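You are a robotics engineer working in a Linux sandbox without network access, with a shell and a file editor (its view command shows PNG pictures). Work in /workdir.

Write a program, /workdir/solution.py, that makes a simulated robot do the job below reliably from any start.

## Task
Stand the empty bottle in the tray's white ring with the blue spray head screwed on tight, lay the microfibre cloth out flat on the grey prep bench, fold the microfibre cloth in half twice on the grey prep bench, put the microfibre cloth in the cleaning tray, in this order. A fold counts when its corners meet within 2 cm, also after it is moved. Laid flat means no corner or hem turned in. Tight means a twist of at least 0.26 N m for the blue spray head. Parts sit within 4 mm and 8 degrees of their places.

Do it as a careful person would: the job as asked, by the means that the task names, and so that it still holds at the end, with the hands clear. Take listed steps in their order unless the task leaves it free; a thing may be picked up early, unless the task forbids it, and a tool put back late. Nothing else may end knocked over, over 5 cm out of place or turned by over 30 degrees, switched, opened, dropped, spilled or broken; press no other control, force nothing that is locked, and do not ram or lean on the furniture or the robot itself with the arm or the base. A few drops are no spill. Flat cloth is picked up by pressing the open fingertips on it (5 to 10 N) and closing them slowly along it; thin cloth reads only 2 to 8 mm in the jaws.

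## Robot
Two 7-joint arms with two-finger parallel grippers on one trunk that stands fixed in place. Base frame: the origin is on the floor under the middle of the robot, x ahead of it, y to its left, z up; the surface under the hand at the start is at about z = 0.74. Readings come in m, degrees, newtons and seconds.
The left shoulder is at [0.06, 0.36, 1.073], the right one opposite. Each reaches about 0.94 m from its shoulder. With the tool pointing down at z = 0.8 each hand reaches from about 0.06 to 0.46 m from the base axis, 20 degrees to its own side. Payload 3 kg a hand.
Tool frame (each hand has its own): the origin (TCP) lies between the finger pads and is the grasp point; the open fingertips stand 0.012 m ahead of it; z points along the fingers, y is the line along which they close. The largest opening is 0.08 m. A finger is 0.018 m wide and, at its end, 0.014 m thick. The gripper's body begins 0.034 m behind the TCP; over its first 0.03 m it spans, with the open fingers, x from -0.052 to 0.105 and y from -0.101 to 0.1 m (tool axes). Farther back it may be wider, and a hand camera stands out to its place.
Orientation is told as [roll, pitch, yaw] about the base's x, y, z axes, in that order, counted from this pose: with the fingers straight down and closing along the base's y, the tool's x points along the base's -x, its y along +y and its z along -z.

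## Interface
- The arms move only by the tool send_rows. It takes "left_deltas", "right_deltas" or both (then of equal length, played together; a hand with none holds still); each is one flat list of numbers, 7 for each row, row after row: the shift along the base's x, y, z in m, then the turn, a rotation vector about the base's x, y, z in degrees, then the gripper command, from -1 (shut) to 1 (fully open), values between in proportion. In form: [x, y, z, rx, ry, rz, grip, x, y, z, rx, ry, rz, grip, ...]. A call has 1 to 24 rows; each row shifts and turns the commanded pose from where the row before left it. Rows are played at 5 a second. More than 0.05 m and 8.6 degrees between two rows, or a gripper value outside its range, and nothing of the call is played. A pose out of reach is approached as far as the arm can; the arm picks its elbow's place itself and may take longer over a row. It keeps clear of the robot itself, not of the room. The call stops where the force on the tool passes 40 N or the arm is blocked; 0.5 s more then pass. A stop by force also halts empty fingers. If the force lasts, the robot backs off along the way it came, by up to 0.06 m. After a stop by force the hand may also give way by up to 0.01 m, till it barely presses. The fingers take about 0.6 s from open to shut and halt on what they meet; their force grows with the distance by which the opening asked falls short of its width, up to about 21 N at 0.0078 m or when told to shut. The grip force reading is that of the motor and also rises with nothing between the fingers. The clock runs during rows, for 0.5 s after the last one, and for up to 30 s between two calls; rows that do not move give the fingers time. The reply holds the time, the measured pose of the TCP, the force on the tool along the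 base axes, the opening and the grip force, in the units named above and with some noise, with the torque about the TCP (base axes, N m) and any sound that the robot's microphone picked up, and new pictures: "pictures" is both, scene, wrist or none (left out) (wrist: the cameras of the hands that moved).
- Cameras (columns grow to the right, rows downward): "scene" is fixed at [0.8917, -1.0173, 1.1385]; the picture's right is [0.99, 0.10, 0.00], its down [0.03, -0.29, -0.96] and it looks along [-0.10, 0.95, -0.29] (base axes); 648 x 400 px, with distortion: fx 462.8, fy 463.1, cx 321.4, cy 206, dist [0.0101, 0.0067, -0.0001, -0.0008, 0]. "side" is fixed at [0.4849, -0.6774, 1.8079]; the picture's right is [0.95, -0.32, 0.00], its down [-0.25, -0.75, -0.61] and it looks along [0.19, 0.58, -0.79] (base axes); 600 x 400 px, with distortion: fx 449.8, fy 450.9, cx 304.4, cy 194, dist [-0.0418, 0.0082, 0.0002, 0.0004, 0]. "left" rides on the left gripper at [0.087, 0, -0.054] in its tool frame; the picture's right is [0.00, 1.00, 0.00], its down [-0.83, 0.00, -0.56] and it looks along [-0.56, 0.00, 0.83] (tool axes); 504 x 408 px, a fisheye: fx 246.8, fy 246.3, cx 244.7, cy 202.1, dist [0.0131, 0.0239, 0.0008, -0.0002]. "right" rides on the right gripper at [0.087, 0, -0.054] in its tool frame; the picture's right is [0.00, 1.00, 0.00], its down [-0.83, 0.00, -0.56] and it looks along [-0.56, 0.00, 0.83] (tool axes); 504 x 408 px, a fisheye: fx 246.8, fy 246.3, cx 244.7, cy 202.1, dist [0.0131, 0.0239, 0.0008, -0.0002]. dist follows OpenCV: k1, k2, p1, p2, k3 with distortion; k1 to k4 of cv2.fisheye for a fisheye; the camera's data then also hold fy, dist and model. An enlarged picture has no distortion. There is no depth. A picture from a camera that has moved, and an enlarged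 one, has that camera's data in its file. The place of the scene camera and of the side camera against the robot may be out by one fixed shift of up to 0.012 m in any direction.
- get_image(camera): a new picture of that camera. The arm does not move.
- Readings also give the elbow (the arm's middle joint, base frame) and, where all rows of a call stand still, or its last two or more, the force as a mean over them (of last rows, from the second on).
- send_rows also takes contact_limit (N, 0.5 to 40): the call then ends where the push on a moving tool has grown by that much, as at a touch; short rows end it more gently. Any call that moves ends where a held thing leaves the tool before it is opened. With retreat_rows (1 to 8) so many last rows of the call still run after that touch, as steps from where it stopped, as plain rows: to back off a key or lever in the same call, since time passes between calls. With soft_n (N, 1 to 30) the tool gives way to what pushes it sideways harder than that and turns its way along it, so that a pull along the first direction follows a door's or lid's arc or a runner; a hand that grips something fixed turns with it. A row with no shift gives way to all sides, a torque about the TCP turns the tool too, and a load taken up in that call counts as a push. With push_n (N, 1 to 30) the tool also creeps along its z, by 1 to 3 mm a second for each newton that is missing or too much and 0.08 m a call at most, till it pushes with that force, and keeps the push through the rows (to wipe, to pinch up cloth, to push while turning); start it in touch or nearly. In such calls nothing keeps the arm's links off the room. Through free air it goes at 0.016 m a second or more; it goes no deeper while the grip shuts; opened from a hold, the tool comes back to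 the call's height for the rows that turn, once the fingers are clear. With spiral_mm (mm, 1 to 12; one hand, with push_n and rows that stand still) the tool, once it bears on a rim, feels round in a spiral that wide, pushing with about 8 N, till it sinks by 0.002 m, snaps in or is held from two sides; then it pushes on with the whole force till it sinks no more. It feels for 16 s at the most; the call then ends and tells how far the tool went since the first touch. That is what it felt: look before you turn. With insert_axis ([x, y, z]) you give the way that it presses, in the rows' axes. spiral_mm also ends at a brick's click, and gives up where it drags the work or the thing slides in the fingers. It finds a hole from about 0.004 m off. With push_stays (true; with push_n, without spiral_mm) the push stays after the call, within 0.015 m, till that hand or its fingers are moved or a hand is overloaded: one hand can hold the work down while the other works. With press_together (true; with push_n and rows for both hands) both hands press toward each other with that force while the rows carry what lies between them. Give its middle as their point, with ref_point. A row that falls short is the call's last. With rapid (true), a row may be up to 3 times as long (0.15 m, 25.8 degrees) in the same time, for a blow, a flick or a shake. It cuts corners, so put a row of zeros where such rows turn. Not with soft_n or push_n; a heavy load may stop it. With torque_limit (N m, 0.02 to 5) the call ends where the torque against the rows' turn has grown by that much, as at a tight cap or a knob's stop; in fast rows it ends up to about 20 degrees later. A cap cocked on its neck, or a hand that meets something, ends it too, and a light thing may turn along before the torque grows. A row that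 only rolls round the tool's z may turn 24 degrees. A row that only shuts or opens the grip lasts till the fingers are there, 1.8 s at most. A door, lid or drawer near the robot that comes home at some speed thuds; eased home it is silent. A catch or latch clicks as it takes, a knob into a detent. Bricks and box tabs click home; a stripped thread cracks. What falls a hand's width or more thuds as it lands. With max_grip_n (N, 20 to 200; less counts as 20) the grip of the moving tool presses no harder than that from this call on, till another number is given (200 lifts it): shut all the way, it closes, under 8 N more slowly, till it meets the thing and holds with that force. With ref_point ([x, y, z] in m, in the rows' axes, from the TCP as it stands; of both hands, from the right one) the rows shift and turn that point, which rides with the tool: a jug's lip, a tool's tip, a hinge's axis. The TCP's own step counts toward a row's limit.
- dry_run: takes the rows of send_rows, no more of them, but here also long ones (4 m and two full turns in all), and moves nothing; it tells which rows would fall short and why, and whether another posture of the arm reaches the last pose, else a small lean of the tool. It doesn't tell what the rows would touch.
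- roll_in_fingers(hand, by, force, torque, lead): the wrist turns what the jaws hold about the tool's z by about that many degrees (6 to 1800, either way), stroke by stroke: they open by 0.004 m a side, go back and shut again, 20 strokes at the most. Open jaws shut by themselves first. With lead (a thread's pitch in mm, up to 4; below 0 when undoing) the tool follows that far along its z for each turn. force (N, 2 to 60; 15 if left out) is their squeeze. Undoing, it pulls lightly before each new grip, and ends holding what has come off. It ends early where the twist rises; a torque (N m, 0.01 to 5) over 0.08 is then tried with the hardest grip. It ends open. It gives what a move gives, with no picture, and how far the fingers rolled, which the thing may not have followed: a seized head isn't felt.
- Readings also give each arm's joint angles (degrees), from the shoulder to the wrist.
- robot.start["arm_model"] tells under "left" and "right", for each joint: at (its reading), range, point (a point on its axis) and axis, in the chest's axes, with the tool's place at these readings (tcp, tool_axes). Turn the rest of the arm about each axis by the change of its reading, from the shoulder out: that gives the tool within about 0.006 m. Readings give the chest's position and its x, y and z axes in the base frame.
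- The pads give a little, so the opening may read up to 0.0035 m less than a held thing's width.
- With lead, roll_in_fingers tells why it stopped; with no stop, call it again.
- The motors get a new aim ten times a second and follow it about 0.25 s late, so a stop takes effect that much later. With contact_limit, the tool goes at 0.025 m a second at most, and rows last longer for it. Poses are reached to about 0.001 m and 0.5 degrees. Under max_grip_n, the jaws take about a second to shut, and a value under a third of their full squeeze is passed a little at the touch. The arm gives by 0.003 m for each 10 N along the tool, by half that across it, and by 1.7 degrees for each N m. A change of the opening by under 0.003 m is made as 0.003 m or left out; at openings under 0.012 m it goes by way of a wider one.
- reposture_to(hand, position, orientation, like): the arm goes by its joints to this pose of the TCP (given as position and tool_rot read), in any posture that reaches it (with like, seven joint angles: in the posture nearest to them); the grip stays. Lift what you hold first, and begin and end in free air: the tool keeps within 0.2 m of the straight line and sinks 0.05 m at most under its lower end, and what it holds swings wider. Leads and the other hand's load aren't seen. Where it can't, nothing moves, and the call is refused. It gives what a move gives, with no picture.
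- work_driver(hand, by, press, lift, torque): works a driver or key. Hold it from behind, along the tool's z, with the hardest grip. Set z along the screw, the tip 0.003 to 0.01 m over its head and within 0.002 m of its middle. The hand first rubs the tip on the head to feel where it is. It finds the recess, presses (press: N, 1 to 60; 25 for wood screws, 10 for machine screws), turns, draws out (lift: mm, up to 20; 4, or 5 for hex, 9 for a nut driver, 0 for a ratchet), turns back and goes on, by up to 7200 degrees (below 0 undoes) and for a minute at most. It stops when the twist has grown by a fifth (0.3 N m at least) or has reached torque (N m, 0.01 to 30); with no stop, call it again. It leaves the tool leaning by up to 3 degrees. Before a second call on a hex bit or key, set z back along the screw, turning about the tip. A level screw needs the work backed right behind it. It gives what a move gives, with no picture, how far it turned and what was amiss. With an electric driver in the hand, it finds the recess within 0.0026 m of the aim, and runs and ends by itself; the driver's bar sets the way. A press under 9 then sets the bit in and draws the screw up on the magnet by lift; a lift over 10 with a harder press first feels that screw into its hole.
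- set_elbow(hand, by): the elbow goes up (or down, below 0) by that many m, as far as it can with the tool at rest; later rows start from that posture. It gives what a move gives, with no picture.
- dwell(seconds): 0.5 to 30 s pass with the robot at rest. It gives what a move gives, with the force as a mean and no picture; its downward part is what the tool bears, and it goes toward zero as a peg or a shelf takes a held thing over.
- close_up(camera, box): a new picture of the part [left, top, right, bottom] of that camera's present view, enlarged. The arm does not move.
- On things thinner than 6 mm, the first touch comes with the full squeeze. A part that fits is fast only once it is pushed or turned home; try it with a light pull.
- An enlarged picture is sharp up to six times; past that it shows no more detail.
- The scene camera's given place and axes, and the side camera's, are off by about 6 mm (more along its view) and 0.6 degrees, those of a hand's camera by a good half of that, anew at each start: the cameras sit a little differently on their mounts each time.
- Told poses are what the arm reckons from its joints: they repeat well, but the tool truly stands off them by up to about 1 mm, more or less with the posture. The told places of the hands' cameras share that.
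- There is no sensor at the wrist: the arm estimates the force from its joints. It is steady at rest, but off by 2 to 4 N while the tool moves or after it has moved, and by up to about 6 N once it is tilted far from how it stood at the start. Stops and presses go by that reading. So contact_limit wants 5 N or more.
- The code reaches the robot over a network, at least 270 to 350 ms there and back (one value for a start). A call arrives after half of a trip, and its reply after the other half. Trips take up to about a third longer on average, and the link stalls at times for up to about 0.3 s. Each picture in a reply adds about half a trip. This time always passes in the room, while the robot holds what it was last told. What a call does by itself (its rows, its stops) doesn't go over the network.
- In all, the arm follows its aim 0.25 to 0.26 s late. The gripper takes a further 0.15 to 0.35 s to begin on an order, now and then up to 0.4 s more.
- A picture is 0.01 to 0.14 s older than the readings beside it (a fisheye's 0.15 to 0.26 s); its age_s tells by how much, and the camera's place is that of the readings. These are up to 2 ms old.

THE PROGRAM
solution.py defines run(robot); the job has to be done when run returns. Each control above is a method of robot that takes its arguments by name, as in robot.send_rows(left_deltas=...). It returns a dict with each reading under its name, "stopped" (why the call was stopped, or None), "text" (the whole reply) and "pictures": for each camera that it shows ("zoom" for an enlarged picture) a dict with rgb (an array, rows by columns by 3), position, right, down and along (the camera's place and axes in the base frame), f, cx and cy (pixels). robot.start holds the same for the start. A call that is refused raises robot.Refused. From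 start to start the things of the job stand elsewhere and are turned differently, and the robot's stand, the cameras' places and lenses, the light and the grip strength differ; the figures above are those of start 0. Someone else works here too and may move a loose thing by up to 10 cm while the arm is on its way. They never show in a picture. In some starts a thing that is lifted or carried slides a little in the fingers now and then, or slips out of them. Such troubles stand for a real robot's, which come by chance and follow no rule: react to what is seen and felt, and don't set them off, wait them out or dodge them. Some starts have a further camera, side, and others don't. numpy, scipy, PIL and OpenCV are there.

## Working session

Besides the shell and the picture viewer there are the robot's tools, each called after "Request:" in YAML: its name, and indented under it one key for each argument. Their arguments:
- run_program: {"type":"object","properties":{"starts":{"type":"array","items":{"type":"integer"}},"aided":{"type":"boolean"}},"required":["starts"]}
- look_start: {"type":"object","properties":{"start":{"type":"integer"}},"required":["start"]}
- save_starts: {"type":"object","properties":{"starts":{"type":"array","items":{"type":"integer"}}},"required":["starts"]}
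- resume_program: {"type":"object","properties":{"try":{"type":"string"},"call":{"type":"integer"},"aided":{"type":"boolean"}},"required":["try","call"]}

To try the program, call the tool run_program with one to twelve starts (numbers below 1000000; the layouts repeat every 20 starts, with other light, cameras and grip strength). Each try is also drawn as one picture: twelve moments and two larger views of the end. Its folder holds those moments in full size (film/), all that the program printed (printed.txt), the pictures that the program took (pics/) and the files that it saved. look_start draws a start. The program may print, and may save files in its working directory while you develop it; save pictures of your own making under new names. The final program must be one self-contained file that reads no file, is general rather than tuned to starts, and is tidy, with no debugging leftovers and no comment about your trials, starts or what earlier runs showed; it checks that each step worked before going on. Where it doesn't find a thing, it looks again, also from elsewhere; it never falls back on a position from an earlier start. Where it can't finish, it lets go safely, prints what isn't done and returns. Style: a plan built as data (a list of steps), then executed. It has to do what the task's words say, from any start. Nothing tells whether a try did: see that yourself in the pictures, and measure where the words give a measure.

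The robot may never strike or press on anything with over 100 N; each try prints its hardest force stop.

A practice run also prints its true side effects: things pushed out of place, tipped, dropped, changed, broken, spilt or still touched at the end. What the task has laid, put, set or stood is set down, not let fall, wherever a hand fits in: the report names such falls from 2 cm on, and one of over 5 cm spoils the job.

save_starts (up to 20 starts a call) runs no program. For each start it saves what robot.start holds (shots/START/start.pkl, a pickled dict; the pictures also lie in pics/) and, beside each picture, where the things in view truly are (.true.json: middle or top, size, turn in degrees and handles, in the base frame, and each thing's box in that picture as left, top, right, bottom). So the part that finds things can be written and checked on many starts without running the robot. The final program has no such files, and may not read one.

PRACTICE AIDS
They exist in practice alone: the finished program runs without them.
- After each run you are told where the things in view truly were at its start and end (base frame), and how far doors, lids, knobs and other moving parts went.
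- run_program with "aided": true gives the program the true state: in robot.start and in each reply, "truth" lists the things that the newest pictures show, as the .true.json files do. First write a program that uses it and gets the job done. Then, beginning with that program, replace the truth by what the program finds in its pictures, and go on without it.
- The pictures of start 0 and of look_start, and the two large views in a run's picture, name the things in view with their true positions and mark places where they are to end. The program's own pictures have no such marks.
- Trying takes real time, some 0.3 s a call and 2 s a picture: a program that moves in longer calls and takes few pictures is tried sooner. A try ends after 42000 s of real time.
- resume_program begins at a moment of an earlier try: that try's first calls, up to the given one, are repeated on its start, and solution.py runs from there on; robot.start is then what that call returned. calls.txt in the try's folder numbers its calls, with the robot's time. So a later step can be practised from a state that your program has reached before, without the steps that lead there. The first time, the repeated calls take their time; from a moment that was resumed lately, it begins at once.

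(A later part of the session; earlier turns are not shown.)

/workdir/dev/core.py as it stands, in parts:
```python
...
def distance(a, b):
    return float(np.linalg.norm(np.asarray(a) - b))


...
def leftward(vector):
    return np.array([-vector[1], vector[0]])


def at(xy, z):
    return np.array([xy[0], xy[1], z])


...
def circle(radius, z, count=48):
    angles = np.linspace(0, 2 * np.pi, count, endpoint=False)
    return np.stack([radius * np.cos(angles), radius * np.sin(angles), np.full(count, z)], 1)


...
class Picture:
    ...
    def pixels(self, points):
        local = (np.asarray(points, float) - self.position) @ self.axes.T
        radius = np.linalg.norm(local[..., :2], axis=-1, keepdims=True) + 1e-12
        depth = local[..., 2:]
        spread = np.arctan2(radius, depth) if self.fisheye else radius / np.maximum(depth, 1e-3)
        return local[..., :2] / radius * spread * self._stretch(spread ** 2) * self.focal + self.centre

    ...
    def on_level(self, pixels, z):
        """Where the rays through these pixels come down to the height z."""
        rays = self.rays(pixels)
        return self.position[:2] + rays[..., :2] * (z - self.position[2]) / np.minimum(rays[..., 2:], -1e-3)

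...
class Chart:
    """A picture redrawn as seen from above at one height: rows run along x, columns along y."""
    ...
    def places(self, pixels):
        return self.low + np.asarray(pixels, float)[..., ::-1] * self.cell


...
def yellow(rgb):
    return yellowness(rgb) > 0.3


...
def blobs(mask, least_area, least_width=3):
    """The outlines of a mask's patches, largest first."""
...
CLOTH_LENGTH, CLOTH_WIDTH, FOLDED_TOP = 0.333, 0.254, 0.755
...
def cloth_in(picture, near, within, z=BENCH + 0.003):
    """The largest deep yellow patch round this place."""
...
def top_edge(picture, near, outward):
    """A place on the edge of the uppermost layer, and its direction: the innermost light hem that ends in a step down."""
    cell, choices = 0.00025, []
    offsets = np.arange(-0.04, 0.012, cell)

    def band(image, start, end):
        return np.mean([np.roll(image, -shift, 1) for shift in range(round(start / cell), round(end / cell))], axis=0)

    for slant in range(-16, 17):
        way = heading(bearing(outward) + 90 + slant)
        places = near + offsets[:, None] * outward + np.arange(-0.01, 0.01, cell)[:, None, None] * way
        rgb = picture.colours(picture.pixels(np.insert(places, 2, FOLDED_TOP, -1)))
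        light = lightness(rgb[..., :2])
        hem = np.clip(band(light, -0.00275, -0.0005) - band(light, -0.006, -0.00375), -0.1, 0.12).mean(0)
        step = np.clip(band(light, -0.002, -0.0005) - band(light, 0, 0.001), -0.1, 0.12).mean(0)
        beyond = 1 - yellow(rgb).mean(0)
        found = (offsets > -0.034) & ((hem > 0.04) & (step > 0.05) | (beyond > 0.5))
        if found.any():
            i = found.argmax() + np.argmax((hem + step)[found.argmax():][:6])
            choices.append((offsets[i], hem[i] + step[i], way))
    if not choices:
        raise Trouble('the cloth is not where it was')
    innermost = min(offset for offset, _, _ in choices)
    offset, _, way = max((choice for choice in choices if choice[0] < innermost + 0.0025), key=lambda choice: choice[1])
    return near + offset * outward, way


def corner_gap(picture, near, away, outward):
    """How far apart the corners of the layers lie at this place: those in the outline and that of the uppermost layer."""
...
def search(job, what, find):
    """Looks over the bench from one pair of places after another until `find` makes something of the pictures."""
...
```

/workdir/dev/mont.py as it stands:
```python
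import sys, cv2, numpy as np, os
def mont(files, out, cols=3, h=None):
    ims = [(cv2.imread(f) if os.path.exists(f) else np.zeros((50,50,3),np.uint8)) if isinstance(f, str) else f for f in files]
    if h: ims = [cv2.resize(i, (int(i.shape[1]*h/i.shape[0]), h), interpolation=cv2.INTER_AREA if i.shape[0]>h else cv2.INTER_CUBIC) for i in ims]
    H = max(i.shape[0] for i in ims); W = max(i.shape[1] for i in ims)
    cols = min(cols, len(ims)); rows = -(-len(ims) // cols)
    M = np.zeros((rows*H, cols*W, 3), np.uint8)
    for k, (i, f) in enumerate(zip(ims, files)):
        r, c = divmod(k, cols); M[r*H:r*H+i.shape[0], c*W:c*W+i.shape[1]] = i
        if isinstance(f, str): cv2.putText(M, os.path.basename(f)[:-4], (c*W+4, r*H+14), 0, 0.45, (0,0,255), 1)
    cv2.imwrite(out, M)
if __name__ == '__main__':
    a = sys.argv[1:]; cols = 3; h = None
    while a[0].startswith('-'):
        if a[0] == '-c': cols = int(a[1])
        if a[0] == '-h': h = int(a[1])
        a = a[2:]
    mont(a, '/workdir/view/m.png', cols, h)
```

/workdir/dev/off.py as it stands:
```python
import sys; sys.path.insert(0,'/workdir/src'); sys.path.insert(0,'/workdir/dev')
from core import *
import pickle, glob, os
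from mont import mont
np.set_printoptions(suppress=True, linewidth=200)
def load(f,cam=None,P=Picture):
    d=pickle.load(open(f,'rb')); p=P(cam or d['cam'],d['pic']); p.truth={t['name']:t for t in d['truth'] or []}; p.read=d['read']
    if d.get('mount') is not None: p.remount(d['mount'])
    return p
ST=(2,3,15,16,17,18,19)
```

```bash
cd /workdir && grep -v "PIC\|>" runs/050_start201/log.txt | awk '$1+0>=685' | cut -c1-175; echo; grep -v "PIC\|>" runs/050_start203/log.txt | awk '$1+0>=366 && $1+0<425' | cut -c1-175
```

```text
685 travel_alone/go L(694 233 971) y-90 w80.0 R(430 -361 1078) y29 w80.0 (692 44 7) (697 54 2) (695 308 8) (699 298 24) 0.52 top24 stops so far: 3, the hardest at 50 N
690 travel_alone/go L(633 300 868) y-181 w80.0 R(430 -361 1078) y29 w80.0 (692 44 7) (697 54 2) (695 308 8) (699 298 24) 0.52 top24 stops so far: 3, the hardest at 50 N
693 pinch_cloth/close_on_cloth L(626 300 757) y-181 w30.1 R(430 -361 1078) y29 w80.0 (692 44 7) (697 54 2) (695 308 8) (699 298 24) 0.52 top24 stops so far: 3, the hardest at 
697 pinch_cloth/close_on_cloth L(630 298 758) y-181 w3.5 R(430 -361 1078) y29 w80.0 (691 50 8) (696 60 2) (691 313 3) (701 305 23) 0.5 top24 stops so far: 3, the hardest at 50
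699 fold_again/lift_left_end L(623 196 851) y-181 w3.5 R(430 -361 1078) y29 w80.0 (691 50 7) (696 60 2) (672 228 113) (691 166 103) 0.35 top114 stops so far: 3, the hardest at
703 fold_again L(625 61 768) y-184 w3.8 R(430 -361 1078) y29 w80.0 (694 41 7) (699 51 2) (662 80 53) (700 42 21) 0.27 top53 stops so far: 3, the hardest at 50 N
706 fold_again/release_cloth L(623 62 877) y-184 w39.7 R(430 -361 1078) y29 w80.0 (694 39 8) (698 49 2) (685 55 36) (702 39 9) 0.28 top38 stops so far: 3, the hardest at 50 N
709 travel_alone/go L(611 48 935) y-89 w79.7 R(430 -361 1078) y29 w80.0 (694 39 8) (698 49 2) (685 55 36) (702 39 9) 0.28 top38 stops so far: 3, the hardest at 50 N
712 travel_alone/go L(685 -18 965) y-89 w79.7 R(430 -361 1078) y29 w80.0 (694 39 8) (698 49 2) (685 55 36) (702 39 9) 0.28 top38 stops so far: 3, the hardest at 50 N
716 travel_alone/go L(510 366 1054) y-79 w79.7 R(430 -360 1078) y29 w80.0 (694 39 8) (698 49 2) (685 55 36) (702 39 9) 0.28 top38 stops so far: 3, the hardest at 50 N
721 travel_alone/go L(614 90 812) y-89 w79.7 R(430 -360 1078) y29 w80.0 (694 39 8) (698 49 2) (685 55 36) (702 39 9) 0.28 top38 stops so far: 3, the hardest at 50 N
726 slide_beside_tray/slide_beside_tray L(481 97 822) y-92 w79.7 R(430 -361 1078) y29 w80.0 (559 41 7) (565 51 2) (553 56 33) (568 41 9) 0.28 top35 stops so far: 3, the hardes
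728 travel_alone/go L(480 30 935) y-89 w79.7 R(430 -361 1078) y29 w80.0 (559 41 7) (565 51 2) (553 56 33) (568 41 9) 0.28 top35 stops so far: 3, the hardest at 50 N
732 travel_alone/go L(486 168 862) y-2 w79.7 R(430 -361 1078) y29 w80.0 (559 41 7) (565 51 2) (553 56 33) (568 41 9) 0.28 top35 stops so far: 3, the hardest at 50 N
735 pinch_cloth/close_on_cloth L(487 165 758) y-2 w59.8 R(430 -360 1078) y29 w80.0 (559 41 7) (565 51 2) (553 56 33) (568 41 9) 0.28 top35 stops so far: 3, the hardest at 50 N
739 pinch_cloth/close_on_cloth L(488 164 764) y-2 w7.4 R(430 -361 1078) y29 w80.0 (561 60 7) (566 70 2) (555 74 31) (569 59 9) 0.24 top40 stops so far: 3, the hardest at 50 N
743 stow_cloth/draw_into_tray L(507 528 770) y-3 w6.7 R(430 -361 1078) y30 w80.0 (577 424 11) (583 433 6) (574 440 34) (583 423 14) 0.24 top46 stops so far: 3, the hardest at 
747 draw_into_tray/release_cloth L(506 528 876) y-3 w39.7 R(431 -360 1078) y29 w80.0 (577 424 11) (583 433 6) (578 440 31) (583 424 13) 0.27 top36 stops so far: 3, the hardest
750 travel_alone/go L(516 365 1058) y-80 w79.7 R(430 -361 1078) y29 w80.0 (577 424 11) (583 433 6) (578 440 31) (583 424 13) 0.27 top36 stops so far: 3, the hardest at 50 N
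753 travel_alone/go L(578 366 967) y-89 w79.7 R(430 -361 1078) y29 w80.0 (577 424 11) (583 433 6) (578 440 31) (583 424 13) 0.27 top36 stops so far: 3, the hardest at 50 N
757 travel_alone/go L(428 564 1074) y-30 w79.7 R(430 -360 1078) y29 w80.0 (577 424 11) (583 433 6) (578 440 31) (583 424 13) 0.27 top36 stops so far: 3, the hardest at 50 N

367 travel_alone/go L(692 284 972) y-90 w80.1 R(430 -361 1076) y30 w80.1 (693 92 14) (701 105 2) (696 357 5) (698 348 21) 0.52 top22
371 travel_alone/go L(631 350 869) y-181 w80.1 R(430 -361 1076) y30 w80.1 (693 92 14) (701 105 2) (696 357 5) (698 348 21) 0.52 top22
374 pinch_cloth/close_on_cloth L(626 350 759) y-181 w29.4 R(430 -361 1076) y30 w80.1 (693 92 14) (701 105 2) (696 357 5) (698 348 21) 0.52 top22
378 pinch_cloth/close_on_cloth L(629 349 756) y-181 w3.1 R(429 -361 1076) y30 w80.1 (693 102 14) (701 114 2) (687 363 2) (698 356 24) 0.49 top24
380 fold_again/lift_left_end L(625 246 854) y-181 w3.1 R(430 -361 1076) y30 w80.1 (693 102 14) (701 114 2) (651 309 97) (697 233 109) 0.35 top117
384 fold_again L(629 116 771) y-183 w3.1 R(430 -361 1076) y30 w80.1 (696 92 13) (703 104 2) (657 154 55) (703 100 26) 0.26 top55
386 fold_again/release_cloth L(628 116 880) y-183 w40.0 R(430 -361 1076) y30 w80.1 (703 101 7) (709 113 2) (692 121 36) (711 106 8) 0.27 top41
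389 travel_alone/go L(615 101 938) y-90 w80.1 R(430 -361 1076) y30 w80.1 (703 101 7) (709 113 2) (692 121 36) (711 106 8) 0.27 top41
392 travel_alone/go L(700 46 969) y-90 w80.1 R(430 -361 1076) y30 w80.1 (703 101 7) (709 113 2) (692 121 36) (711 106 8) 0.27 top41
395 let_go L(700 46 969) y-89 w80.1 R(430 -360 1076) y30 w80.1 (703 101 7) (709 113 2) (692 121 36) (711 106 8) 0.27 top41
397 let_go L(700 46 969) y-90 w80.1 R(430 -360 1076) y30 w80.1 (703 101 7) (709 113 2) (692 121 36) (711 106 8) 0.27 top41
398 let_go L(698 47 1014) y-90 w80.1 R(430 -361 1076) y30 w80.1 (703 101 7) (709 113 2) (692 121 36) (711 106 8) 0.27 top41
400 let_go L(698 47 1014) y-90 w80.1 R(428 -361 1122) y30 w80.1 (703 101 7) (709 113 2) (692 121 36) (711 106 8) 0.27 top41
401 let_go L(698 47 1014) y-90 w80.1 R(428 -361 1122) y30 w80.1 (703 101 7) (709 113 2) (692 121 36) (711 106 8) 0.27 top41
402 let_go L(698 47 1014) y-90 w80.1 R(428 -361 1122) y30 w80.1 (703 101 7) (709 113 2) (692 121 36) (711 106 8) 0.27 top41
404 travel_alone/go L(619 99 1018) y-89 w80.1 R(429 -361 1077) y30 w80.1 (703 101 7) (709 113 2) (692 121 36) (711 106 8) 0.27 top41
409 travel_alone/go L(427 613 1076) y-30 w80.1 R(543 214 866) y52 w80.1 (703 101 7) (709 113 2) (692 121 36) (711 106 8) 0.27 top41
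412 pinch_cloth/close_on_cloth L(427 612 1076) y-30 w80.1 R(546 214 759) y52 w44.2 (703 101 7) (709 113 2) (691 120 36) (710 106 8) 0.27 top43
420 pinch_cloth/close_on_cloth L(427 612 1076) y-30 w80.1 R(547 214 760) y52 w8.6 (689 109 6) (695 121 2) (678 128 35) (696 113 8) 0.26 top42
424 find_diagonal/trail_from_right_hand L(428 612 1076) y-30 w80.1 R(442 286 1186) y-1 w4.2 (457 325 233) (486 300 239) (439 286 265) (437 321 241) 0.13 top440
```

```bash
cd /workdir && cat > dev/an10.py <<'EOF'
import re,sys,glob,numpy as np
def parse(l):
    m=re.findall(r'\((-?\d+) (-?\d+) (-?\d+)\)',l); v=np.array(m,float); return v[0]-[0,0,740],v[2:6],float(re.search(r' w([\d.]+)',l).group(1))
out=[]
for run in sys.argv[1:]:
  for f in sorted(glob.glob(f'runs/{run}_start*/log.txt')):
    L=open(f).read().split('\n')
    for i,l in enumerate(L):
        if l.startswith('== fold the cloth in half again'):
            seg=[]
            for m in L[i+1:]:
                if m.startswith('=='): break
                seg.append(m)
            cl=[m for m in seg if 'close_on_cloth' in m]; li=[m for m in seg if 'fold_again/lift_left_end L' in m]; fo=[m for m in seg if re.match(r'\d+ (_do/)?fold_again L',m)]; rel=[m for m in seg if 'fold_again/release_cloth' in m]
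            if not rel: continue
            h0,c0,_=parse(cl[-2]); h1,c1,w=parse(cl[-1]); h2,c2,_=parse(li[-1]); h3,c3,_=parse(fo[-1]); _,c4,_=parse(rel[-1])
            o=np.argsort(c0[:,1]); lf=o[2:]; rt=o[:2]; BL,TL=lf[np.argsort(-c0[lf,1])]; BR=rt[np.argmax(c0[rt,1])]
            s=lambda v:'(%3d %3d %3d)'%tuple(v)
            out.append((c4[BL][2],'%s n%d w%.1f BL0%s TL0%s | closed%s%s | mid%s%s | end%s%s | BL-BR%s'%(f[5:8]+f[-12:-8],len(cl)//2,w,s(c0[BL]-h0*[1,1,0]),s(c0[TL]-h0*[1,1,0]),s(c1[BL]-h1*[1,1,0]),s(c1[TL]-h1*[1,1,0]),s(c2[BL]-h2),s(c2[TL]-h2),s(c3[BL]-h3),s(c3[TL]-h3),s(c4[BL]-c4[BR]*[1,1,0]))))
for _,l in sorted(out): print(l)
EOF
python dev/an10.py 034 046 050
```

```text
046t183 n1 w7.2 BL0( 71   4  12) TL0( 73 -18  19) | closed( 66  10  12)( 74  -6  16) | mid( 59 -26 -24)( 63 -39 -29) | end( 65  -6 -19)( 72  -1 -23) | BL-BR(-10  -9  11)
034t176 n1 w3.4 BL0( 69  11  10) TL0( 68  -3  22) | closed( 65  11  12)( 66  -3  25) | mid( 64 -14 -21)( 62 -29 -20) | end( 70  -4 -19)( 67 -14 -27) | BL-BR( -1 -11  12)
034t176 n1 w3.8 BL0( 60  16  10) TL0( 71   2  24) | closed( 50  18  16)( 72   8  26) | mid( 56   5  -4)( 71  -8  -4) | end( 59  -5   2)( 74  -8   0) | BL-BR( -5  -4  12)
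034t171 n3 w3.2 BL0( 67  11   2) TL0( 75   3  13) | closed( 56  10  14)( 70   2  24) | mid( 45  33 -13)( 71 -11   3) | end( 45  13  17)( 69 -25   3) | BL-BR( -2 -28  13)
034t175 n1 w4.1 BL0( 55  10   6) TL0( 72  -5  13) | closed( 50  13  18)( 71   5  19) | mid( 51  11   2)( 67 -17  -1) | end( 50 -10   6)( 69 -15   3) | BL-BR(-14 -14  13)
046t180 n1 w4.0 BL0( 61   5  10) TL0( 75  -1  18) | closed( 51  17   9)( 73  10  15) | mid( 47  24  -4)( 75 -13  -1) | end( 48  -6   5)( 76 -11  -4) | BL-BR(-20 -10  13)
046t186 n1 w8.8 BL0( 50  13  12) TL0( 75  -4  17) | closed( 43  19  11)( 74   4  15) | mid( 49   0  -8)( 71 -15 -15) | end( 48  -6  -3)( 75  -4  -4) | BL-BR(-23 -13  14)
034t178 n1 w7.4 BL0( 73   9   5) TL0( 73  -6  19) | closed( 68  11   3)( 72  -2  19) | mid( 70 -11 -16)( 71 -23 -18) | end( 71  -4 -10)( 74 -10 -22) | BL-BR( -3  -6  15)
046t181 n1 w8.4 BL0( 59   9   8) TL0( 78 -12  14) | closed( 52  14   8)( 74  -5  15) | mid( 56 -12  -4)( 60 -44 -36) | end( 54 -17  -6)( 76 -10 -18) | BL-BR(-19 -10  15)
046t185 n1 w7.8 BL0( 57  10   7) TL0( 74  -2   9) | closed( 53  15   9)( 74   5   9) | mid( 57   3  -7)( 75   3 -11) | end( 58  -6  -5)( 73 -10  -1) | BL-BR(-14  -4  15)
046t186 n1 w8.2 BL0( 68   8   9) TL0( 70  -9  20) | closed( 63  14  10)( 70  -4  18) | mid( 64  14  -8)( 61 -33 -22) | end( 66  -8 -11)( 73  -8 -14) | BL-BR( -8  -6  15)
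034t168 n1 w7.0 BL0( 56  12   6) TL0( 73  -5  17) | closed( 53  12   6)( 72  -2  16) | mid( 57   1  -8)( 73 -11 -13) | end( 56  -6  -5)( 74 -11 -17) | BL-BR(-15 -13  16)
046t180 n1 w6.3 BL0( 64  11   7) TL0( 74  -4  20) | closed( 61  15   8)( 73   3  20) | mid( 61 -14 -13)( 71 -26 -19) | end( 64  -8 -13)( 75 -11 -19) | BL-BR(-11  -3  16)
050t204 n1 w6.1 BL0( 70  12   6) TL0( 71   4  18) | closed( 66  19  14)( 71  12  20) | mid( 63  23   0)( 68 -19  -2) | end( 65  -9   1)( 72 -15  -1) | BL-BR( -4  -8  16)
050t209 n1 w6.6 BL0( 68   9   2) TL0( 65  -2  14) | closed( 65  13   2)( 64   5  17) | mid( 57  34 -12)( 65 -16  -4) | end( 65  -5 -11)( 63 -19 -12) | BL-BR( -8   2  16)
050t212 n1 w7.7 BL0( 66   9   6) TL0( 74  -5  14) | closed( 59  17  10)( 73   4  14) | mid( 61  -9  -9)( 69 -21 -11) | end( 62 -11 -11)( 70 -18 -16) | BL-BR( -8  -4  16)
034t169 n2 w7.2 BL0( 69  15   4) TL0( 73  10  16) | closed( 63  15   5)( 70   9  16) | mid( 53  34  -7)( 67 -23  -7) | end( 58  -7   1)( 72 -16  -7) | BL-BR(-11 -20  17)
046t188 n1 w7.8 BL0( 61  13   2) TL0( 75  -5  15) | closed( 55  17   2)( 75   3  13) | mid( 58  12  -6)( 73  -2  -8) | end( 59  -6  -1)( 74 -12  -8) | BL-BR(-13 -13  17)
050t202 n1 w7.7 BL0( 69   5   3) TL0( 72  -1  11) | closed( 63  15   5)( 70   7  17) | mid( 59  27  -4)( 71   1   0) | end( 60  -4   3)( 69 -13   2) | BL-BR( -7   6  17)
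050t206 n1 w8.2 BL0( 71   9   3) TL0( 70   1   6) | closed( 68  14   9)( 69   7  11) | mid( 52  39  -5)( 70   5  -4) | end( 64 -11  -6)( 68 -16  -5) | BL-BR( -7  -3  17)
034t173 n1 w7.0 BL0( 67   9   4) TL0( 73  -2  18) | closed( 63  14   4)( 73   5  17) | mid( 66   6 -10)( 68 -25  -7) | end( 67  -2  -7)( 75 -15 -12) | BL-BR( -5  -8  18)
046t187 n1 w5.1 BL0( 64   2   6) TL0( 72 -13  17) | closed( 50   9  17)( 71   0  22) | mid( 42  29  -9)( 71 -21   2) | end( 37   6  20)( 67 -31  -1) | BL-BR(-12  -6  18)
046t191 n1 w6.5 BL0( 64  10   4) TL0( 74  -5  12) | closed( 59  17   3)( 73   1  10) | mid( 63   4  -7)( 73  -4 -14) | end( 62  -7  -2)( 72  -9 -13) | BL-BR(-13 -11  19)
046t190 n1 w7.3 BL0( 64  12   4) TL0( 73  -4  16) | closed( 58  19   3)( 71   3  15) | mid( 61   4  -3)( 72 -12 -13) | end( 59  -5   5)( 72  -9 -14) | BL-BR(-11 -10  21)
046t190 n1 w8.3 BL0( 70  13   2) TL0( 69   5  20) | closed( 62  22   2)( 67  13  20) | mid( 56  35  -5)( 62 -25 -11) | end( 64   4  -5)( 73 -10 -13) | BL-BR(-10   2  21)
050t207 n1 w8.7 BL0( 67  10   2) TL0( 68   4  13) | closed( 60  19   2)( 66  10  19) | mid( 58  27  -6)( 67   2   0) | end( 57  13  11)( 65 -17   3) | BL-BR( -5   3  21)
050t201 n1 w7.4 BL0( 66  12   2) TL0( 72   0  24) | closed( 59  21   7)( 70  10  25) | mid( 62  -6  -5)( 66 -31  -7) | end( 59 -11   0)( 74 -22  -1) | BL-BR(-13  -4  22)
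034t171 n1 w6.3 BL0( 55  14   2) TL0( 70   4  16) | closed( 50  19   2)( 70  12  16) | mid( 52  20  -6)( 71   5  -2) | end( 51   2   5)( 71 -14  -5) | BL-BR(-16 -12  23)
046t189 n1 w8.1 BL0( 63   6   5) TL0( 69  -9  19) | closed( 59  14   4)( 70   1  20) | mid( 58  12  -2)( 65 -28  -8) | end( 57  -9   6)( 68 -28  -3) | BL-BR(-10  -3  24)
050t201 n1 w3.5 BL0( 69   8   8) TL0( 73  -2  24) | closed( 61  15   3)( 71   7  23) | mid( 49  32   2)( 68 -30  -8) | end( 37  19  25)( 75 -19  -7) | BL-BR(-13   6  36)
050t203 n1 w3.1 BL0( 70   7   5) TL0( 72  -2  21) | closed( 58  14   2)( 69   7  24) | mid( 26  63 -17)( 72 -13  -5) | end( 28  38  24)( 74 -16  -5) | BL-BR(-17   8  36)
```

```bash
cd /workdir && grep -v "PIC\|>" runs/050_start210/log.txt | awk '$1+0>=576' | grep -v let_go | cut -c1-185 | tail -42; echo; for f in runs/03[0-4]_start*/log.txt runs/046*/log.txt runs/050*/log.txt; do python - "$f" <<'EOF'
import sys,re
lo=0;w=''
for l in open(sys.argv[1]):
    if ' top' in l and ' L(' in l:
        v=re.findall(r'\((-?\d+) (-?\d+) (-?\d+)\)',l)[2:6]
        z=min(int(a[2]) for a in v)
        if z<lo: lo=z; w=l.split()[1]
if lo<-15: print(sys.argv[1][5:-8],lo,w,end=' | ')
EOF
done
```

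```text
627 lay_down/release_cloth L(679 228 873) y-90 w24.8 R(680 17 873) y90 w25.1 (731 236 3) (724 230 9) (708 -14 25) (724 5 2) 0.48 top29 stops so far: 2, the hardest at 44 N
632 travel_alone/go L(536 55 1018) y-89 w79.9 R(428 -361 1076) y30 w79.9 (731 236 3) (724 230 9) (708 -14 25) (724 5 2) 0.48 top29 stops so far: 2, the hardest at 44 N
637 travel_alone/go L(692 213 865) y-93 w79.9 R(680 9 866) y86 w79.9 (731 236 3) (724 230 9) (708 -14 25) (724 5 2) 0.48 top29 stops so far: 2, the hardest at 44 N
640 pinch_cloth/close_on_cloth L(694 213 757) y-93 w49.8 R(690 32 756) y86 w50.1 (732 236 2) (725 230 4) (711 -13 18) (726 5 5) 0.48 top20 stops so far: 2, the hardest at 44 N
651 pinch_cloth/close_on_cloth L(695 213 757) y-92 w7.3 R(691 33 757) y86 w7.6 (722 231 2) (710 225 4) (707 -7 24) (715 13 2) 0.4 top31 stops so far: 2, the hardest at 44 N
653 lay_flat/lay_by_hem L(611 219 997) y-90 w7.1 R(609 25 998) y90 w6.3 (623 243 215) (625 233 237) (623 -18 261) (630 5 233) 0.15 top268 stops so far: 2, the hardest at 44 N
656 lay_by_hem/lay_down L(319 220 1108) y-91 w7.1 R(317 22 1108) y90 w6.3 (321 244 328) (327 234 345) (330 -20 374) (337 0 342) 0.13 top377 stops so far: 2, the hardest at 44 N
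657 lay_by_hem/lay_down L(319 220 1107) y-91 w7.1 R(317 22 1108) y90 w6.3 (321 244 328) (327 235 345) (331 -19 374) (337 0 343) 0.12 top377 stops so far: 2, the hardest at 44 N
661 lay_by_hem/lay_down L(678 219 767) y-90 w7.1 R(677 23 768) y90 w6.3 (662 243 2) (691 231 5) (697 -15 34) (697 1 2) 0.39 top37 stops so far: 2, the hardest at 44 N
666 lay_down/release_cloth L(679 226 875) y-90 w25.1 R(679 17 874) y90 w25.2 (661 242 2) (721 234 4) (716 -15 11) (723 1 4) 0.48 top21 stops so far: 2, the hardest at 44 N
670 travel_alone/go L(536 54 1019) y-90 w79.9 R(429 -361 1077) y29 w79.9 (661 242 2) (721 234 4) (716 -15 11) (723 1 4) 0.48 top21 stops so far: 2, the hardest at 44 N
675 travel_alone/go L(430 510 1077) y-30 w79.9 R(567 2 867) y132 w79.9 (661 242 2) (721 234 4) (716 -15 11) (723 1 4) 0.48 top21 stops so far: 2, the hardest at 44 N
679 pinch_cloth/close_on_cloth L(430 510 1077) y-30 w79.9 R(563 6 756) y132 w44.0 (661 242 2) (721 234 4) (716 -15 11) (723 1 4) 0.48 top21 stops so far: 2, the hardest at 44 N
685 pinch_cloth/close_on_cloth L(430 510 1077) y-30 w79.9 R(563 6 757) y132 w3.6 (654 231 2) (712 222 4) (702 -29 6) (709 -15 5) 0.47 top22 stops so far: 2, the hardest at 44 N
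688 find_diagonal/trail_from_right_hand L(430 510 1077) y-30 w79.9 R(395 166 1187) y179 w3.5 (365 141 150) (380 154 167) (500 224 355) (447 160 287) 0.15 top450 stops so far: 2, the har
693 find_diagonal/trail_from_right_hand L(430 510 1077) y-30 w79.9 R(394 -414 772) y179 w3.5 (335 -164 2) (375 -149 15) (523 -349 10) (506 -331 6) 0.48 top35 stops so far: 2, the hardes
698 travel_alone/go L(489 -137 1020) y-20 w79.9 R(394 -414 772) y180 w3.5 (335 -164 2) (375 -149 15) (523 -349 9) (506 -331 6) 0.48 top35 stops so far: 2, the hardest at 44 N
701 find_diagonal/release_cloth L(489 -137 1019) y-20 w79.9 R(395 -413 882) y180 w30.5 (335 -164 2) (375 -149 14) (524 -348 10) (507 -331 6) 0.49 top22 stops so far: 2, the hardest at 4
705 travel_alone/go L(430 510 1077) y-30 w79.9 R(370 -163 867) y-16 w79.7 (335 -164 2) (375 -149 14) (524 -348 10) (507 -331 6) 0.49 top22 stops so far: 2, the hardest at 44 N
708 pinch_cloth/close_on_cloth L(430 510 1077) y-30 w79.9 R(376 -164 757) y-16 w43.5 (333 -166 2) (376 -149 11) (524 -348 10) (507 -331 6) 0.49 top22 stops so far: 2, the hardest at 44 
713 pinch_cloth/close_on_cloth L(430 510 1077) y-30 w79.9 R(377 -164 758) y-17 w4.3 (337 -152 2) (370 -161 15) (523 -339 10) (508 -321 4) 0.48 top22 stops so far: 2, the hardest at 44 N
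719 find_diagonal/trail_from_right_hand L(430 510 1077) y-30 w79.9 R(394 167 1189) y0 w4.2 (354 182 427) (387 168 445) (460 235 229) (450 241 216) 0.17 top445 stops so far: 2, the harde
725 find_diagonal/trail_from_right_hand L(430 510 1077) y-30 w79.9 R(395 -412 775) y0 w4.2 (354 -397 13) (388 -411 32) (528 -248 5) (496 -211 4) 0.52 top32 stops so far: 2, the hardest 
729 travel_alone/go L(488 -138 1020) y-20 w79.9 R(395 -412 775) y0 w4.2 (354 -397 13) (388 -411 32) (528 -248 5) (496 -211 4) 0.52 top32 stops so far: 2, the hardest at 44 N
733 find_diagonal/release_cloth L(488 -138 1020) y-20 w79.9 R(395 -412 884) y0 w30.2 (404 -448 13) (403 -466 4) (528 -248 5) (496 -211 4) 0.55 top25 stops so far: 2, the hardest at 44 N
738 travel_alone/go L(429 510 1077) y-30 w79.9 R(372 -172 870) y20 w79.7 (404 -448 13) (403 -466 4) (528 -248 5) (496 -211 4) 0.55 top25 stops so far: 2, the hardest at 44 N
742 pinch_cloth/close_on_cloth L(429 509 1078) y-30 w79.9 R(379 -168 758) y20 w43.5 (404 -448 13) (403 -466 5) (528 -248 5) (496 -211 4) 0.55 top21 stops so far: 2, the hardest at 44 N
749 pinch_cloth/close_on_cloth L(429 509 1078) y-30 w79.9 R(379 -168 757) y19 w2.9 (407 -430 12) (407 -449 5) (524 -225 5) (491 -188 3) 0.54 top22 stops so far: 2, the hardest at 44 N
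755 find_diagonal/trail_from_right_hand L(429 509 1078) y-30 w79.9 R(394 168 1188) y0 w2.8 (369 192 178) (354 175 140) (471 171 278) (470 145 353) 0.16 top449 stops so far: 2, the harde
760 find_diagonal/trail_from_right_hand L(430 509 1077) y-30 w79.9 R(394 -412 773) y0 w2.8 (387 -166 2) (321 -129 7) (515 -296 2) (495 -398 8) 0.53 top34 stops so far: 2, the hardest at
765 travel_alone/go L(488 -138 1021) y-20 w79.9 R(395 -412 773) y0 w2.8 (387 -167 2) (321 -129 7) (515 -296 2) (495 -399 8) 0.53 top33 stops so far: 2, the hardest at 44 N
770 travel_alone/go L(429 509 1078) y-30 w79.9 R(394 -413 773) y0 w2.8 (387 -167 2) (321 -129 7) (515 -297 2) (495 -399 8) 0.53 top33 stops so far: 2, the hardest at 44 N
775 find_diagonal/trail_from_right_hand L(429 509 1078) y-30 w79.9 R(395 168 1189) y0 w2.8 (363 206 175) (334 150 138) (457 159 274) (476 138 360) 0.16 top449 stops so far: 2, the harde
780 find_diagonal/trail_from_right_hand L(429 509 1078) y-30 w79.9 R(394 -413 773) y0 w2.8 (403 -167 3) (319 -131 10) (515 -295 2) (496 -406 8) 0.53 top34 stops so far: 2, the hardest a
786 travel_alone/go L(487 -139 1021) y-20 w79.9 R(395 -412 774) y0 w2.8 (403 -168 3) (319 -132 10) (514 -296 2) (496 -406 8) 0.53 top34 stops so far: 2, the hardest at 44 N
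790 find_diagonal/release_cloth L(488 -139 1021) y-20 w79.9 R(395 -412 884) y0 w29.8 (403 -167 3) (319 -131 10) (514 -296 2) (499 -405 8) 0.55 top30 stops so far: 2, the hardest at 44 N
796 travel_alone/go L(428 508 1079) y-30 w79.9 R(322 -145 869) y10 w79.9 (403 -167 3) (319 -131 10) (514 -296 2) (499 -405 8) 0.55 top30 stops so far: 2, the hardest at 44 N
799 pinch_cloth/close_on_cloth L(429 508 1079) y-30 w79.9 R(324 -143 757) y10 w44.0 (403 -167 3) (319 -131 10) (514 -296 2) (499 -405 8) 0.55 top30 stops so far: 2, the hardest at 44 N
807 pinch_cloth/close_on_cloth L(429 508 1079) y-30 w79.9 R(324 -143 754) y10 w2.2 (403 -164 4) (319 -145 14) (514 -291 2) (498 -403 8) 0.55 top28 stops so far: 2, the hardest at 44 N
813 find_diagonal/trail_from_right_hand L(429 508 1079) y-30 w79.9 R(395 166 1189) y0 w2.2 (386 247 139) (389 167 448) (414 258 234) (391 75 40) 0.2 top448 stops so far: 2, the hardest 
819 find_diagonal/trail_from_right_hand L(429 508 1079) y-30 w79.9 R(396 -412 774) y0 w2.2 (246 -192 -91) (390 -412 33) (575 -256 12) (348 -14 9) 0.93 top33 stops so far: 2, the hardest
823 travel_alone/go L(487 -139 1022) y-20 w79.9 R(396 -412 774) y0 w2.2 (237 -192 -90) (390 -412 33) (575 -256 12) (348 -14 9) 0.93 top33 stops so far: 2, the hardest at 44 N

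030_start120 -68 pinch_cloth/close_on_cloth | 030_start122 -738 let_go | 030_start123 -48 lay_flat/open_out | 030_start128 -35 open_out/trail_from_right_hand | 030_start130 -78 open_out/trail_from_right_hand | 031_start140 -82 find_diagonal/trail_from_right_hand | 031_start141 -86 find_diagonal/trail_from_right_hand | 031_start142 -36 lay_flat/open_out | 031_start143 -40 pinch_cloth/close_on_cloth | 032_start148 -23 find_diagonal/trail_from_right_hand | 032_start150 -73 travel_alone/go | 033_start159 -33 travel_alone/go | 033_start160 -63 find_diagonal/trail_from_right_hand | 033_start161 -91 take_short_hem/release_cloth | 033_start167 -31 lay_flat/open_out | 034_start169 -43 find_diagonal/trail_from_right_hand | 034_start170 -94 travel_alone/go | 034_start172 -20 travel_alone/go | 034_start173 -55 travel_alone/go | 034_start175 -70 travel_alone/go | 034_start176 -16 find_diagonal/trail_from_right_hand | 034_start179 -43 travel_alone/go | 046_start180 -28 pinch_cloth/close_on_cloth | 046_start181 -75 find_diagonal/trail_from_right_hand | 046_start182 -84 find_diagonal/trail_from_right_hand | 046_start183 -21 travel_alone/go | 050_start206 -39 find_diagonal/trail_from_right_hand | 050_start210 -91 find_diagonal/trail_from_right_hand | 
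```

```bash
cd /workdir && grep -H "left the tool" runs/0[0-5]*/log.txt 2>/dev/null | grep -v '!!' | sed 's/runs.//; s/.log.txt//; s/stopped in.*//' | cut -c1-190; grep -l "set_head_on_neck\|set the spray head" runs/*/log.txt | wc -l
```

```text
024_start9:111 set_head_on_neck L(560 -17 816) y90 w43.7 R(522 -126 992) y108 w0.0 T0.10/-0.27 b(560 -19 822) y-94 t0 h(520 -120 844) y-71 t0 
025_start2:74 set_head_on_neck L(641 84 815) y90 w43.7 R(740 -32 1030) y102 w0.0 T-0.35/0.14 b(641 84 822) y-54 t0 h(739 -24 856) y-76 t4 
026_start8:68 set_head_on_neck L(532 -14 816) y89 w43.8 R(542 -109 1014) y96 w0.0 T-0.01/-0.22 b(532 -16 822) y-99 t0 h(543 -102 844) y-81 t0 
030_start122:303 open_out/lay_down L(341 332 1108) y-90 w3.2 R(340 102 1108) y90 w0.0 (333 409 89) (340 334 367) (349 129 338) (352 302 271) 0.16 top367 
030_start128:775 pinch_cloth/close_on_cloth L(398 286 756) y-91 w7.3 R(390 61 757) y89 w10.6 (385 41 1) (674 39 4) (676 293 4) (375 298 2) 0.93 top23 stops so far: 2, the hardest at 52 N 
031_start133:76 set_head_on_neck L(589 -19 816) y88 w43.0 R(591 -135 1021) y117 w0.0 T-0.41/-0.03 b(589 -20 822) y-98 t0 h(588 -129 844) y-61 t0 
031_start141:422 find_diagonal/trail_from_right_hand L(429 564 1077) y-29 w79.6 R(370 -86 874) y0 w0.0 (498 -259 2) (535 -252 5) (424 -85 2) (347 -93 2) 0.41 top36 
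032_start148:51  L(430 562 1080) y-29 w80.0 R(542 -109 1015) y96 w0.0 T-0.03/-0.06 b(532 -17 822) y-99 t0 h(542 -103 844) y-82 t0 
032_start148:61  L(532 37 940) y-29 w0.0 R(430 -359 1080) y30 w79.4 T0.19/-0.12 b(531 -17 822) y-102 t0 h(542 -103 844) y-82 t0 
033_start157:693 open_out/lay_doubled L(418 217 767) y0 w0.0 R(302 -155 768) y0 w2.2 (430 207 5) (389 -3 2) (290 -146 37) (505 3 2) 0.41 top37 
033_start158:74 set_head_on_neck L(560 34 816) y86 w43.9 R(558 13 1082) y97 w0.0 T-0.13/-0.11 b(560 34 822) y-100 t0 h(487 -30 811) y37 t120 heard: thud 
033_start161:70 set_head_on_neck L(634 -5 815) y89 w43.7 R(671 -95 1029) y121 w0.0 T-0.14/-0.19 b(634 -6 822) y-94 t0 h(666 -90 844) y-61 t0 
033_start161:311 open_out/take_short_hem L(428 563 1077) y-30 w80.0 R(336 -82 793) y142 w0.0 (325 -104 5) (521 125 2) (459 297 11) (563 -13 7) 0.65 top18 
033_start162:249 take_tip/pinch_cloth L(443 80 775) y-5 w0.0 R(494 -291 773) y0 w2.3 (502 -291 41) (610 -19 2) (447 98 9) (560 -110 10) 0.54 top41 
033_start166:394 pinch_cloth/close_on_cloth L(443 287 755) y-103 w8.6 R(388 60 755) y76 w6.4 (386 53 3) (692 46 2) (711 292 2) (442 262 2) 0.92 top24 
033_start167:74 set_head_on_neck L(613 116 816) y84 w44.1 R(673 2 992) y121 w0.0 T0.95/-0.13 b(613 116 823) y-70 t3 h(671 6 844) y-58 t0 
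034_start170:884 pinch_cloth/close_on_cloth L(382 220 755) y-89 w7.6 R(384 29 755) y90 w6.8 (373 5 9) (693 1 14) (691 251 2) (368 236 13) 0.95 top21 
034_start172:561 pinch_cloth/close_on_cloth L(446 298 755) y-104 w7.2 R(394 112 755) y75 w9.4 (388 103 11) (691 80 2) (666 319 3) (449 305 1) 0.76 top31 
034_start174:703 pinch_cloth/close_on_cloth L(429 560 1075) y-30 w79.6 R(347 -24 757) y39 w8.3 (403 -356 16) (468 -43 2) (415 0 14) (370 -122 10) 0.48 top32 
034_start176:878 pinch_cloth/close_on_cloth L(399 188 760) y-4 w11.5 R(429 -360 1077) y30 w79.7 (469 86 4) (463 97 12) (467 99 2) (450 85 7) 0.25 top39 stops so far: 3, the hardest at 69 N 
046_start182:515 lay_by_hem/lay_down L(386 340 1074) y-89 w0.0 R(385 121 1072) y90 w3.6 (385 113 320) (325 140 26) (473 139 6) (294 117 137) 0.23 top336 
046_start184:75 set_head_on_neck L(633 14 816) y92 w43.2 R(631 -111 1057) y75 w0.0 T0.78/-0.09 b(633 15 822) y-90 t0 h(632 -105 844) y-106 t0 
046_start188:403 fold_once/pinch_cloth L(380 260 755) y-88 w3.5 R(388 65 772) y92 w0.0 (705 49 7) (374 38 11) (370 285 5) (688 303 3) 0.98 top16 stops so far: 1, the hardest at 46 N 
046_start189:639 open_out/take_short_hem L(430 513 1078) y-29 w79.6 R(255 -104 793) y18 w0.0 (471 71 2) (248 -116 9) (494 -52 13) (416 264 2) 0.63 top22 
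046_start190:409 pinch_cloth/close_on_cloth L(442 109 760) y-1 w22.1 R(430 -361 1079) y30 w79.5 (523 16 2) (511 2 2) (519 5 13) (511 7 20) 0.25 top42 
048_start200:74  L(652 -14 816) y91 w43.0 R(617 -116 1021) y102 w0.0 T0.21/-0.01 b(653 -15 822) y-90 t0 h(617 -112 844) y-77 t0 
049_start142:76 set_head_on_neck L(642 83 815) y88 w43.2 R(738 -31 1027) y103 w0.0 T-0.38/-0.01 b(642 84 822) y-55 t0 h(738 -24 844) y-77 t0 
049_start142:142 set_head_on_neck L(642 84 816) y91 w43.2 R(738 -30 1036) y103 w0.0 T-0.57/0.14 b(642 84 822) y-54 t0 h(739 -24 844) y-77 t0 
049_start142:213 set_head_on_neck L(642 84 815) y93 w43.2 R(670 48 1083) y103 w0.0 T-0.27/0.09 b(641 84 822) y-54 t0 h(740 95 852) y51 t94 heard: thud 
049_start184:73 set_head_on_neck L(632 15 816) y87 w43.2 R(632 -111 1029) y75 w0.0 T0.73/-0.03 b(632 15 822) y-90 t0 h(631 -103 844) y-108 t0 
050_start201:457 fetch_cloth/close_on_cloth L(501 502 767) y0 w22.1 R(430 -360 1077) y30 w80.0 (572 435 9) (575 444 6) (569 447 19) (575 433 12) 0.22 top39 stops so far: 2, the hardest at 50
050_start205:74 set_head_on_neck L(543 64 816) y87 w44.9 R(564 -17 1082) y85 w0.0 T0.31/-0.06 b(543 63 822) y-113 t0 h(571 -12 800) y-96 t51 heard: thud 
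050_start205:110 put_head_back/go L(430 607 1080) y-30 w80.0 R(612 57 910) y89 w0.0 T0.24/0.08 b(453 102 763) y-123 t90 h(633 4 761) y-166 t97 
050_start205:138 put_head_back/go L(430 607 1080) y-30 w80.0 R(622 23 954) y104 w0.4 T0.28/0.03 b(453 102 763) y-123 t90 h(624 17 905) y93 t168 
050_start210:312 fold_once/pinch_cloth L(430 266 772) y-98 w0.0 R(400 70 755) y81 w7.6 (715 -10 3) (393 42 14) (421 289 2) (752 242 5) 1.0 top14 stops so far: 1, the hardest at 44 N 
050_start212:73 set_head_on_neck L(569 62 816) y88 w43.2 R(583 -72 1030) y68 w0.0 T0.24/0.11 b(570 61 822) y-90 t0 h(586 -65 844) y-112 t0 
94
```

```bash
cd /workdir/dev && cat > an11.py <<'EOF'
from off import *
import core
def run(fw,fc,fs):
    s=load(fs); m=np.array(s.truth['microfibre cloth']['own_corners']); 
    c=cloth_in(s,m[:,:2].mean(0)-[.08,-.06],0.32); p=load(fc)
    outward=-c.across; away=c.away; near=c.box[3]-0.01*(away+outward)
    chart = Chart(p, near - 0.045, near + 0.045, FOLDED_TOP, 0.0005)
    outline = chart.places(blobs(yellow(chart.rgb) & chart.seen, 2000)[0])
    tips = [outline[np.argmax(outline @ way)] for way in (away + 0.3 * outward, outward + 0.3 * away)]
    corner = away * (tips[0] @ away) + outward * (tips[1] @ outward)
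    side, side_way = top_edge(p, corner - 0.028 * away, outward)
    front, front_way = top_edge(p, side + 0.028 * away - 0.015 * outward, away)
    tips.append(side + side_way * ((front - side) @ leftward(front_way)) / (side_way @ leftward(front_way)))
    im=cv2.imread(fc[:-3]+'jpg')
    for t in tips: cv2.circle(im,tuple(p.pixels(at(t,FOLDED_TOP)).astype(int).tolist()),5,(0,0,255),1)
    for t in m: cv2.circle(im,tuple(p.pixels(t).astype(int).tolist()),3,(255,0,0),-1)
    print(p.position.round(3),near.round(3),[(t*1000).round() for t in tips],(m*1000).round().tolist())
    return im
r='../runs/050_start201/'
ims=[run(r+'104_check_fold.pkl',r+'105_check_fold.pkl',r+'103_see_cloth.pkl'),run(r+'070_check_fold.pkl',r+'071_check_fold.pkl',r+'069_see_cloth.pkl'),run('','../runs/050_start203/071_check_fold.pkl','../runs/050_start203/069_see_cloth.pkl')]
mont(ims,'../view/m.png',3,500)
EOF
python an11.py
```

```text
[0.682 0.052 1.041] [0.694 0.046] [array([702.,  40.]), array([702.,  40.]), array([702.,  56.])] [[694.0, 39.0, 748.0], [698.0, 49.0, 742.0], [685.0, 55.0, 776.0], [702.0, 39.0, 749.0]]
[0.683 0.05  1.043] [0.703 0.037] [array([711.,  31.]), array([711.,  31.]), array([697.,  41.])] [[708.0, 31.0, 745.0], [710.0, 45.0, 742.0], [697.0, 41.0, 762.0], [712.0, 29.0, 748.0]]
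[0.702 0.115 1.05 ] [0.702 0.114] [array([710., 109.]), array([702., 104.]), array([690., 122.])] [[703.0, 101.0, 747.0], [709.0, 113.0, 742.0], [692.0, 121.0, 776.0], [711.0, 106.0, 748.0]]
```

View /workdir/view/m.png

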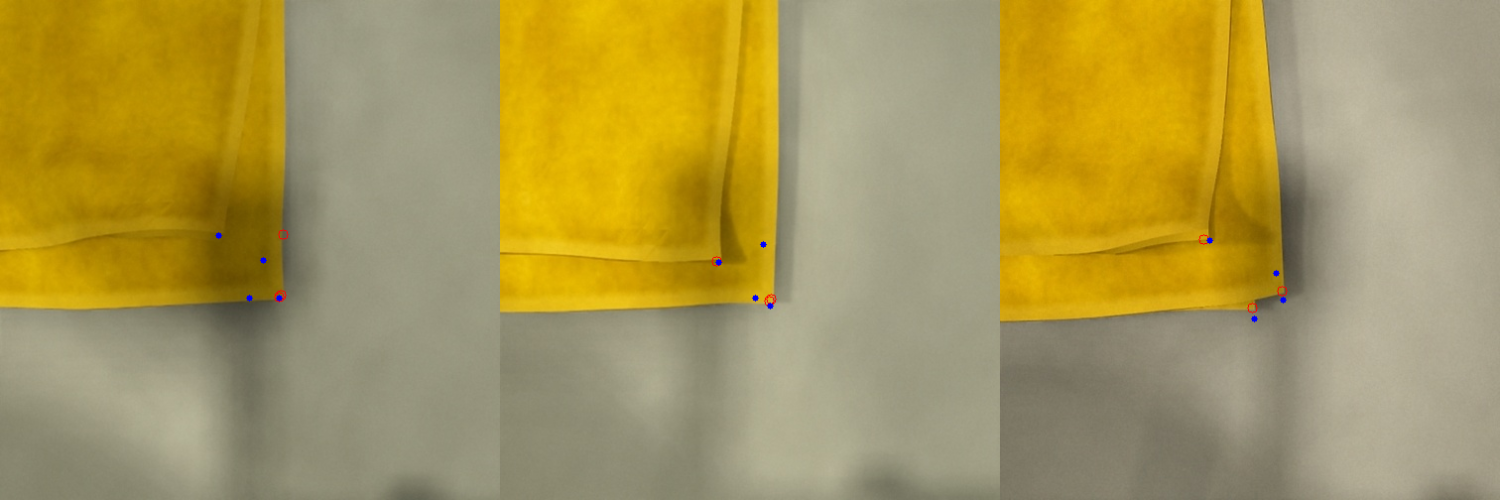

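```bash
cd /workdir/dev && cat > an12.py <<'EOF'
from off import *
import core,re
cases=[]
for run in ('046','050'):
  for d in sorted(glob.glob(f'../runs/{run}_start*')):
    fs=sorted(glob.glob(d+'/*.pkl'))
    for i,f in enumerate(fs):
        if 'check_fold' in f and 'check_fold' in fs[i-1]:
            p=load(f)
            if p.fisheye: continue
            j=i
            while 'check_fold' in fs[j]: j-=1
            s=load(fs[j]); m=np.array(p.truth['microfibre cloth']['own_corners'])
            c=cloth_in(s,np.array(s.truth['microfibre cloth']['centre'][:2]),0.3)
            spot=p.on_level(p.centre,FOLDED_TOP); index=2 if distance(spot,c.box[2])<distance(spot,c.box[3]) else 3
            outward=c.across if index==2 else -c.across; near=c.box[index]-0.01*(c.away+outward)
            m=m[np.linalg.norm(m[:,:2]-near,axis=1)<0.07]
            if len(m)<2: continue
            cases.append((f,p,near,c.away,outward,m))
pickle.dump(cases,open('/tmp/cases.pkl','wb')); print(len(cases))
EOF
python an12.py; cat > an13.py <<'EOF'
from off import *
import core,inspect
cases=pickle.load(open('/tmp/cases.pkl','rb')); src=inspect.getsource(core.top_edge)
def true(m): return np.linalg.norm(m[:,None,:2]-m[None,:,:2],axis=-1).max()
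T=np.array([true(c[5]) for c in cases])*1000; four=np.array([len(c[5])==4 for c in cases])
for cond in ['(hem > 0.04) & (step > 0.05)','(hem > 0.04) & (step > 0.035)','(hem > 0.04) & (step > 0.02)','(hem > 0.03) & (step > 0.03) & (hem + step > 0.08)','(hem > 0.03) & (step > 0.02) & (hem + step > 0.07)','(hem > 0.025) & (step > 0.025)']:
    exec(src.replace('(hem > 0.04) & (step > 0.05)',cond),core.__dict__)
    E=np.array([core.corner_gap(*c[1:5]) for c in cases])*1000; d=E-T
    print(cond,'f1: under %d over %d'%((d[~four]<-3.5).sum(),(d[~four]>3.5).sum()),(~four).sum(),'f2: under %d over %d'%((d[four]<-3.5).sum(),(d[four]>3.5).sum()),four.sum(),'missed>20',((T>20.5)&(E<18)).sum(),'false',((T<17)&(E>18.5)).sum())
    print('   missed',[(c[0][8:11]+c[0][17:24],round(t),round(e)) for c,t,e in zip(cases,T,E) if t>20.5 and e<18],'false',[(c[0][8:11]+c[0][17:24],round(t),round(e)) for c,t,e in zip(cases,T,E) if t<17 and e>18.5])
EOF
python an13.py
```

```text
108
(hem > 0.04) & (step > 0.05) f1: under 5 over 1 66 f2: under 19 over 0 42 missed>20 7 false 1
   missed [('046180/116', 24, 11), ('046183/104', 23, 15), ('046186/112', 26, 12), ('046188/097', 25, 14), ('046188/103', 25, 10), ('046191/073', 21, 8), ('050201/105', 23, 16)] false [('046180/105', 15, 19)]
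(hem > 0.04) & (step > 0.035) f1: under 5 over 1 66 f2: under 19 over 0 42 missed>20 7 false 1
   missed [('046180/116', 24, 12), ('046183/104', 23, 15), ('046186/112', 26, 16), ('046188/097', 25, 14), ('046188/103', 25, 10), ('046191/073', 21, 8), ('050201/105', 23, 16)] false [('046180/105', 15, 19)]
(hem > 0.04) & (step > 0.02) f1: under 5 over 1 66 f2: under 18 over 0 42 missed>20 6 false 1
   missed [('046180/116', 24, 12), ('046183/104', 23, 15), ('046186/112', 26, 16), ('046188/097', 25, 14), ('046188/103', 25, 10), ('046191/073', 21, 8)] false [('046180/105', 15, 19)]
(hem > 0.03) & (step > 0.03) & (hem + step > 0.08) f1: under 5 over 1 66 f2: under 18 over 0 42 missed>20 6 false 1
   missed [('046180/116', 24, 12), ('046183/104', 23, 15), ('046186/112', 26, 16), ('046188/097', 25, 14), ('046188/103', 25, 10), ('046191/073', 21, 8)] false [('046180/105', 15, 19)]
(hem > 0.03) & (step > 0.02) & (hem + step > 0.07) f1: under 5 over 1 66 f2: under 18 over 0 42 missed>20 6 false 1
   missed [('046180/116', 24, 12), ('046183/104', 23, 15), ('046186/112', 26, 16), ('046188/097', 25, 14), ('046188/103', 25, 10), ('046191/073', 21, 8)] false [('046180/105', 15, 19)]
(hem > 0.025) & (step > 0.025) f1: under 5 over 2 66 f2: under 18 over 0 42 missed>20 6 false 1
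   missed [('046180/116', 24, 12), ('046183/104', 23, 15), ('046186/112', 26, 16), ('046188/097', 25, 14), ('046188/103', 25, 10), ('046191/073', 21, 8)] false [('046180/105', 15, 19)]
```

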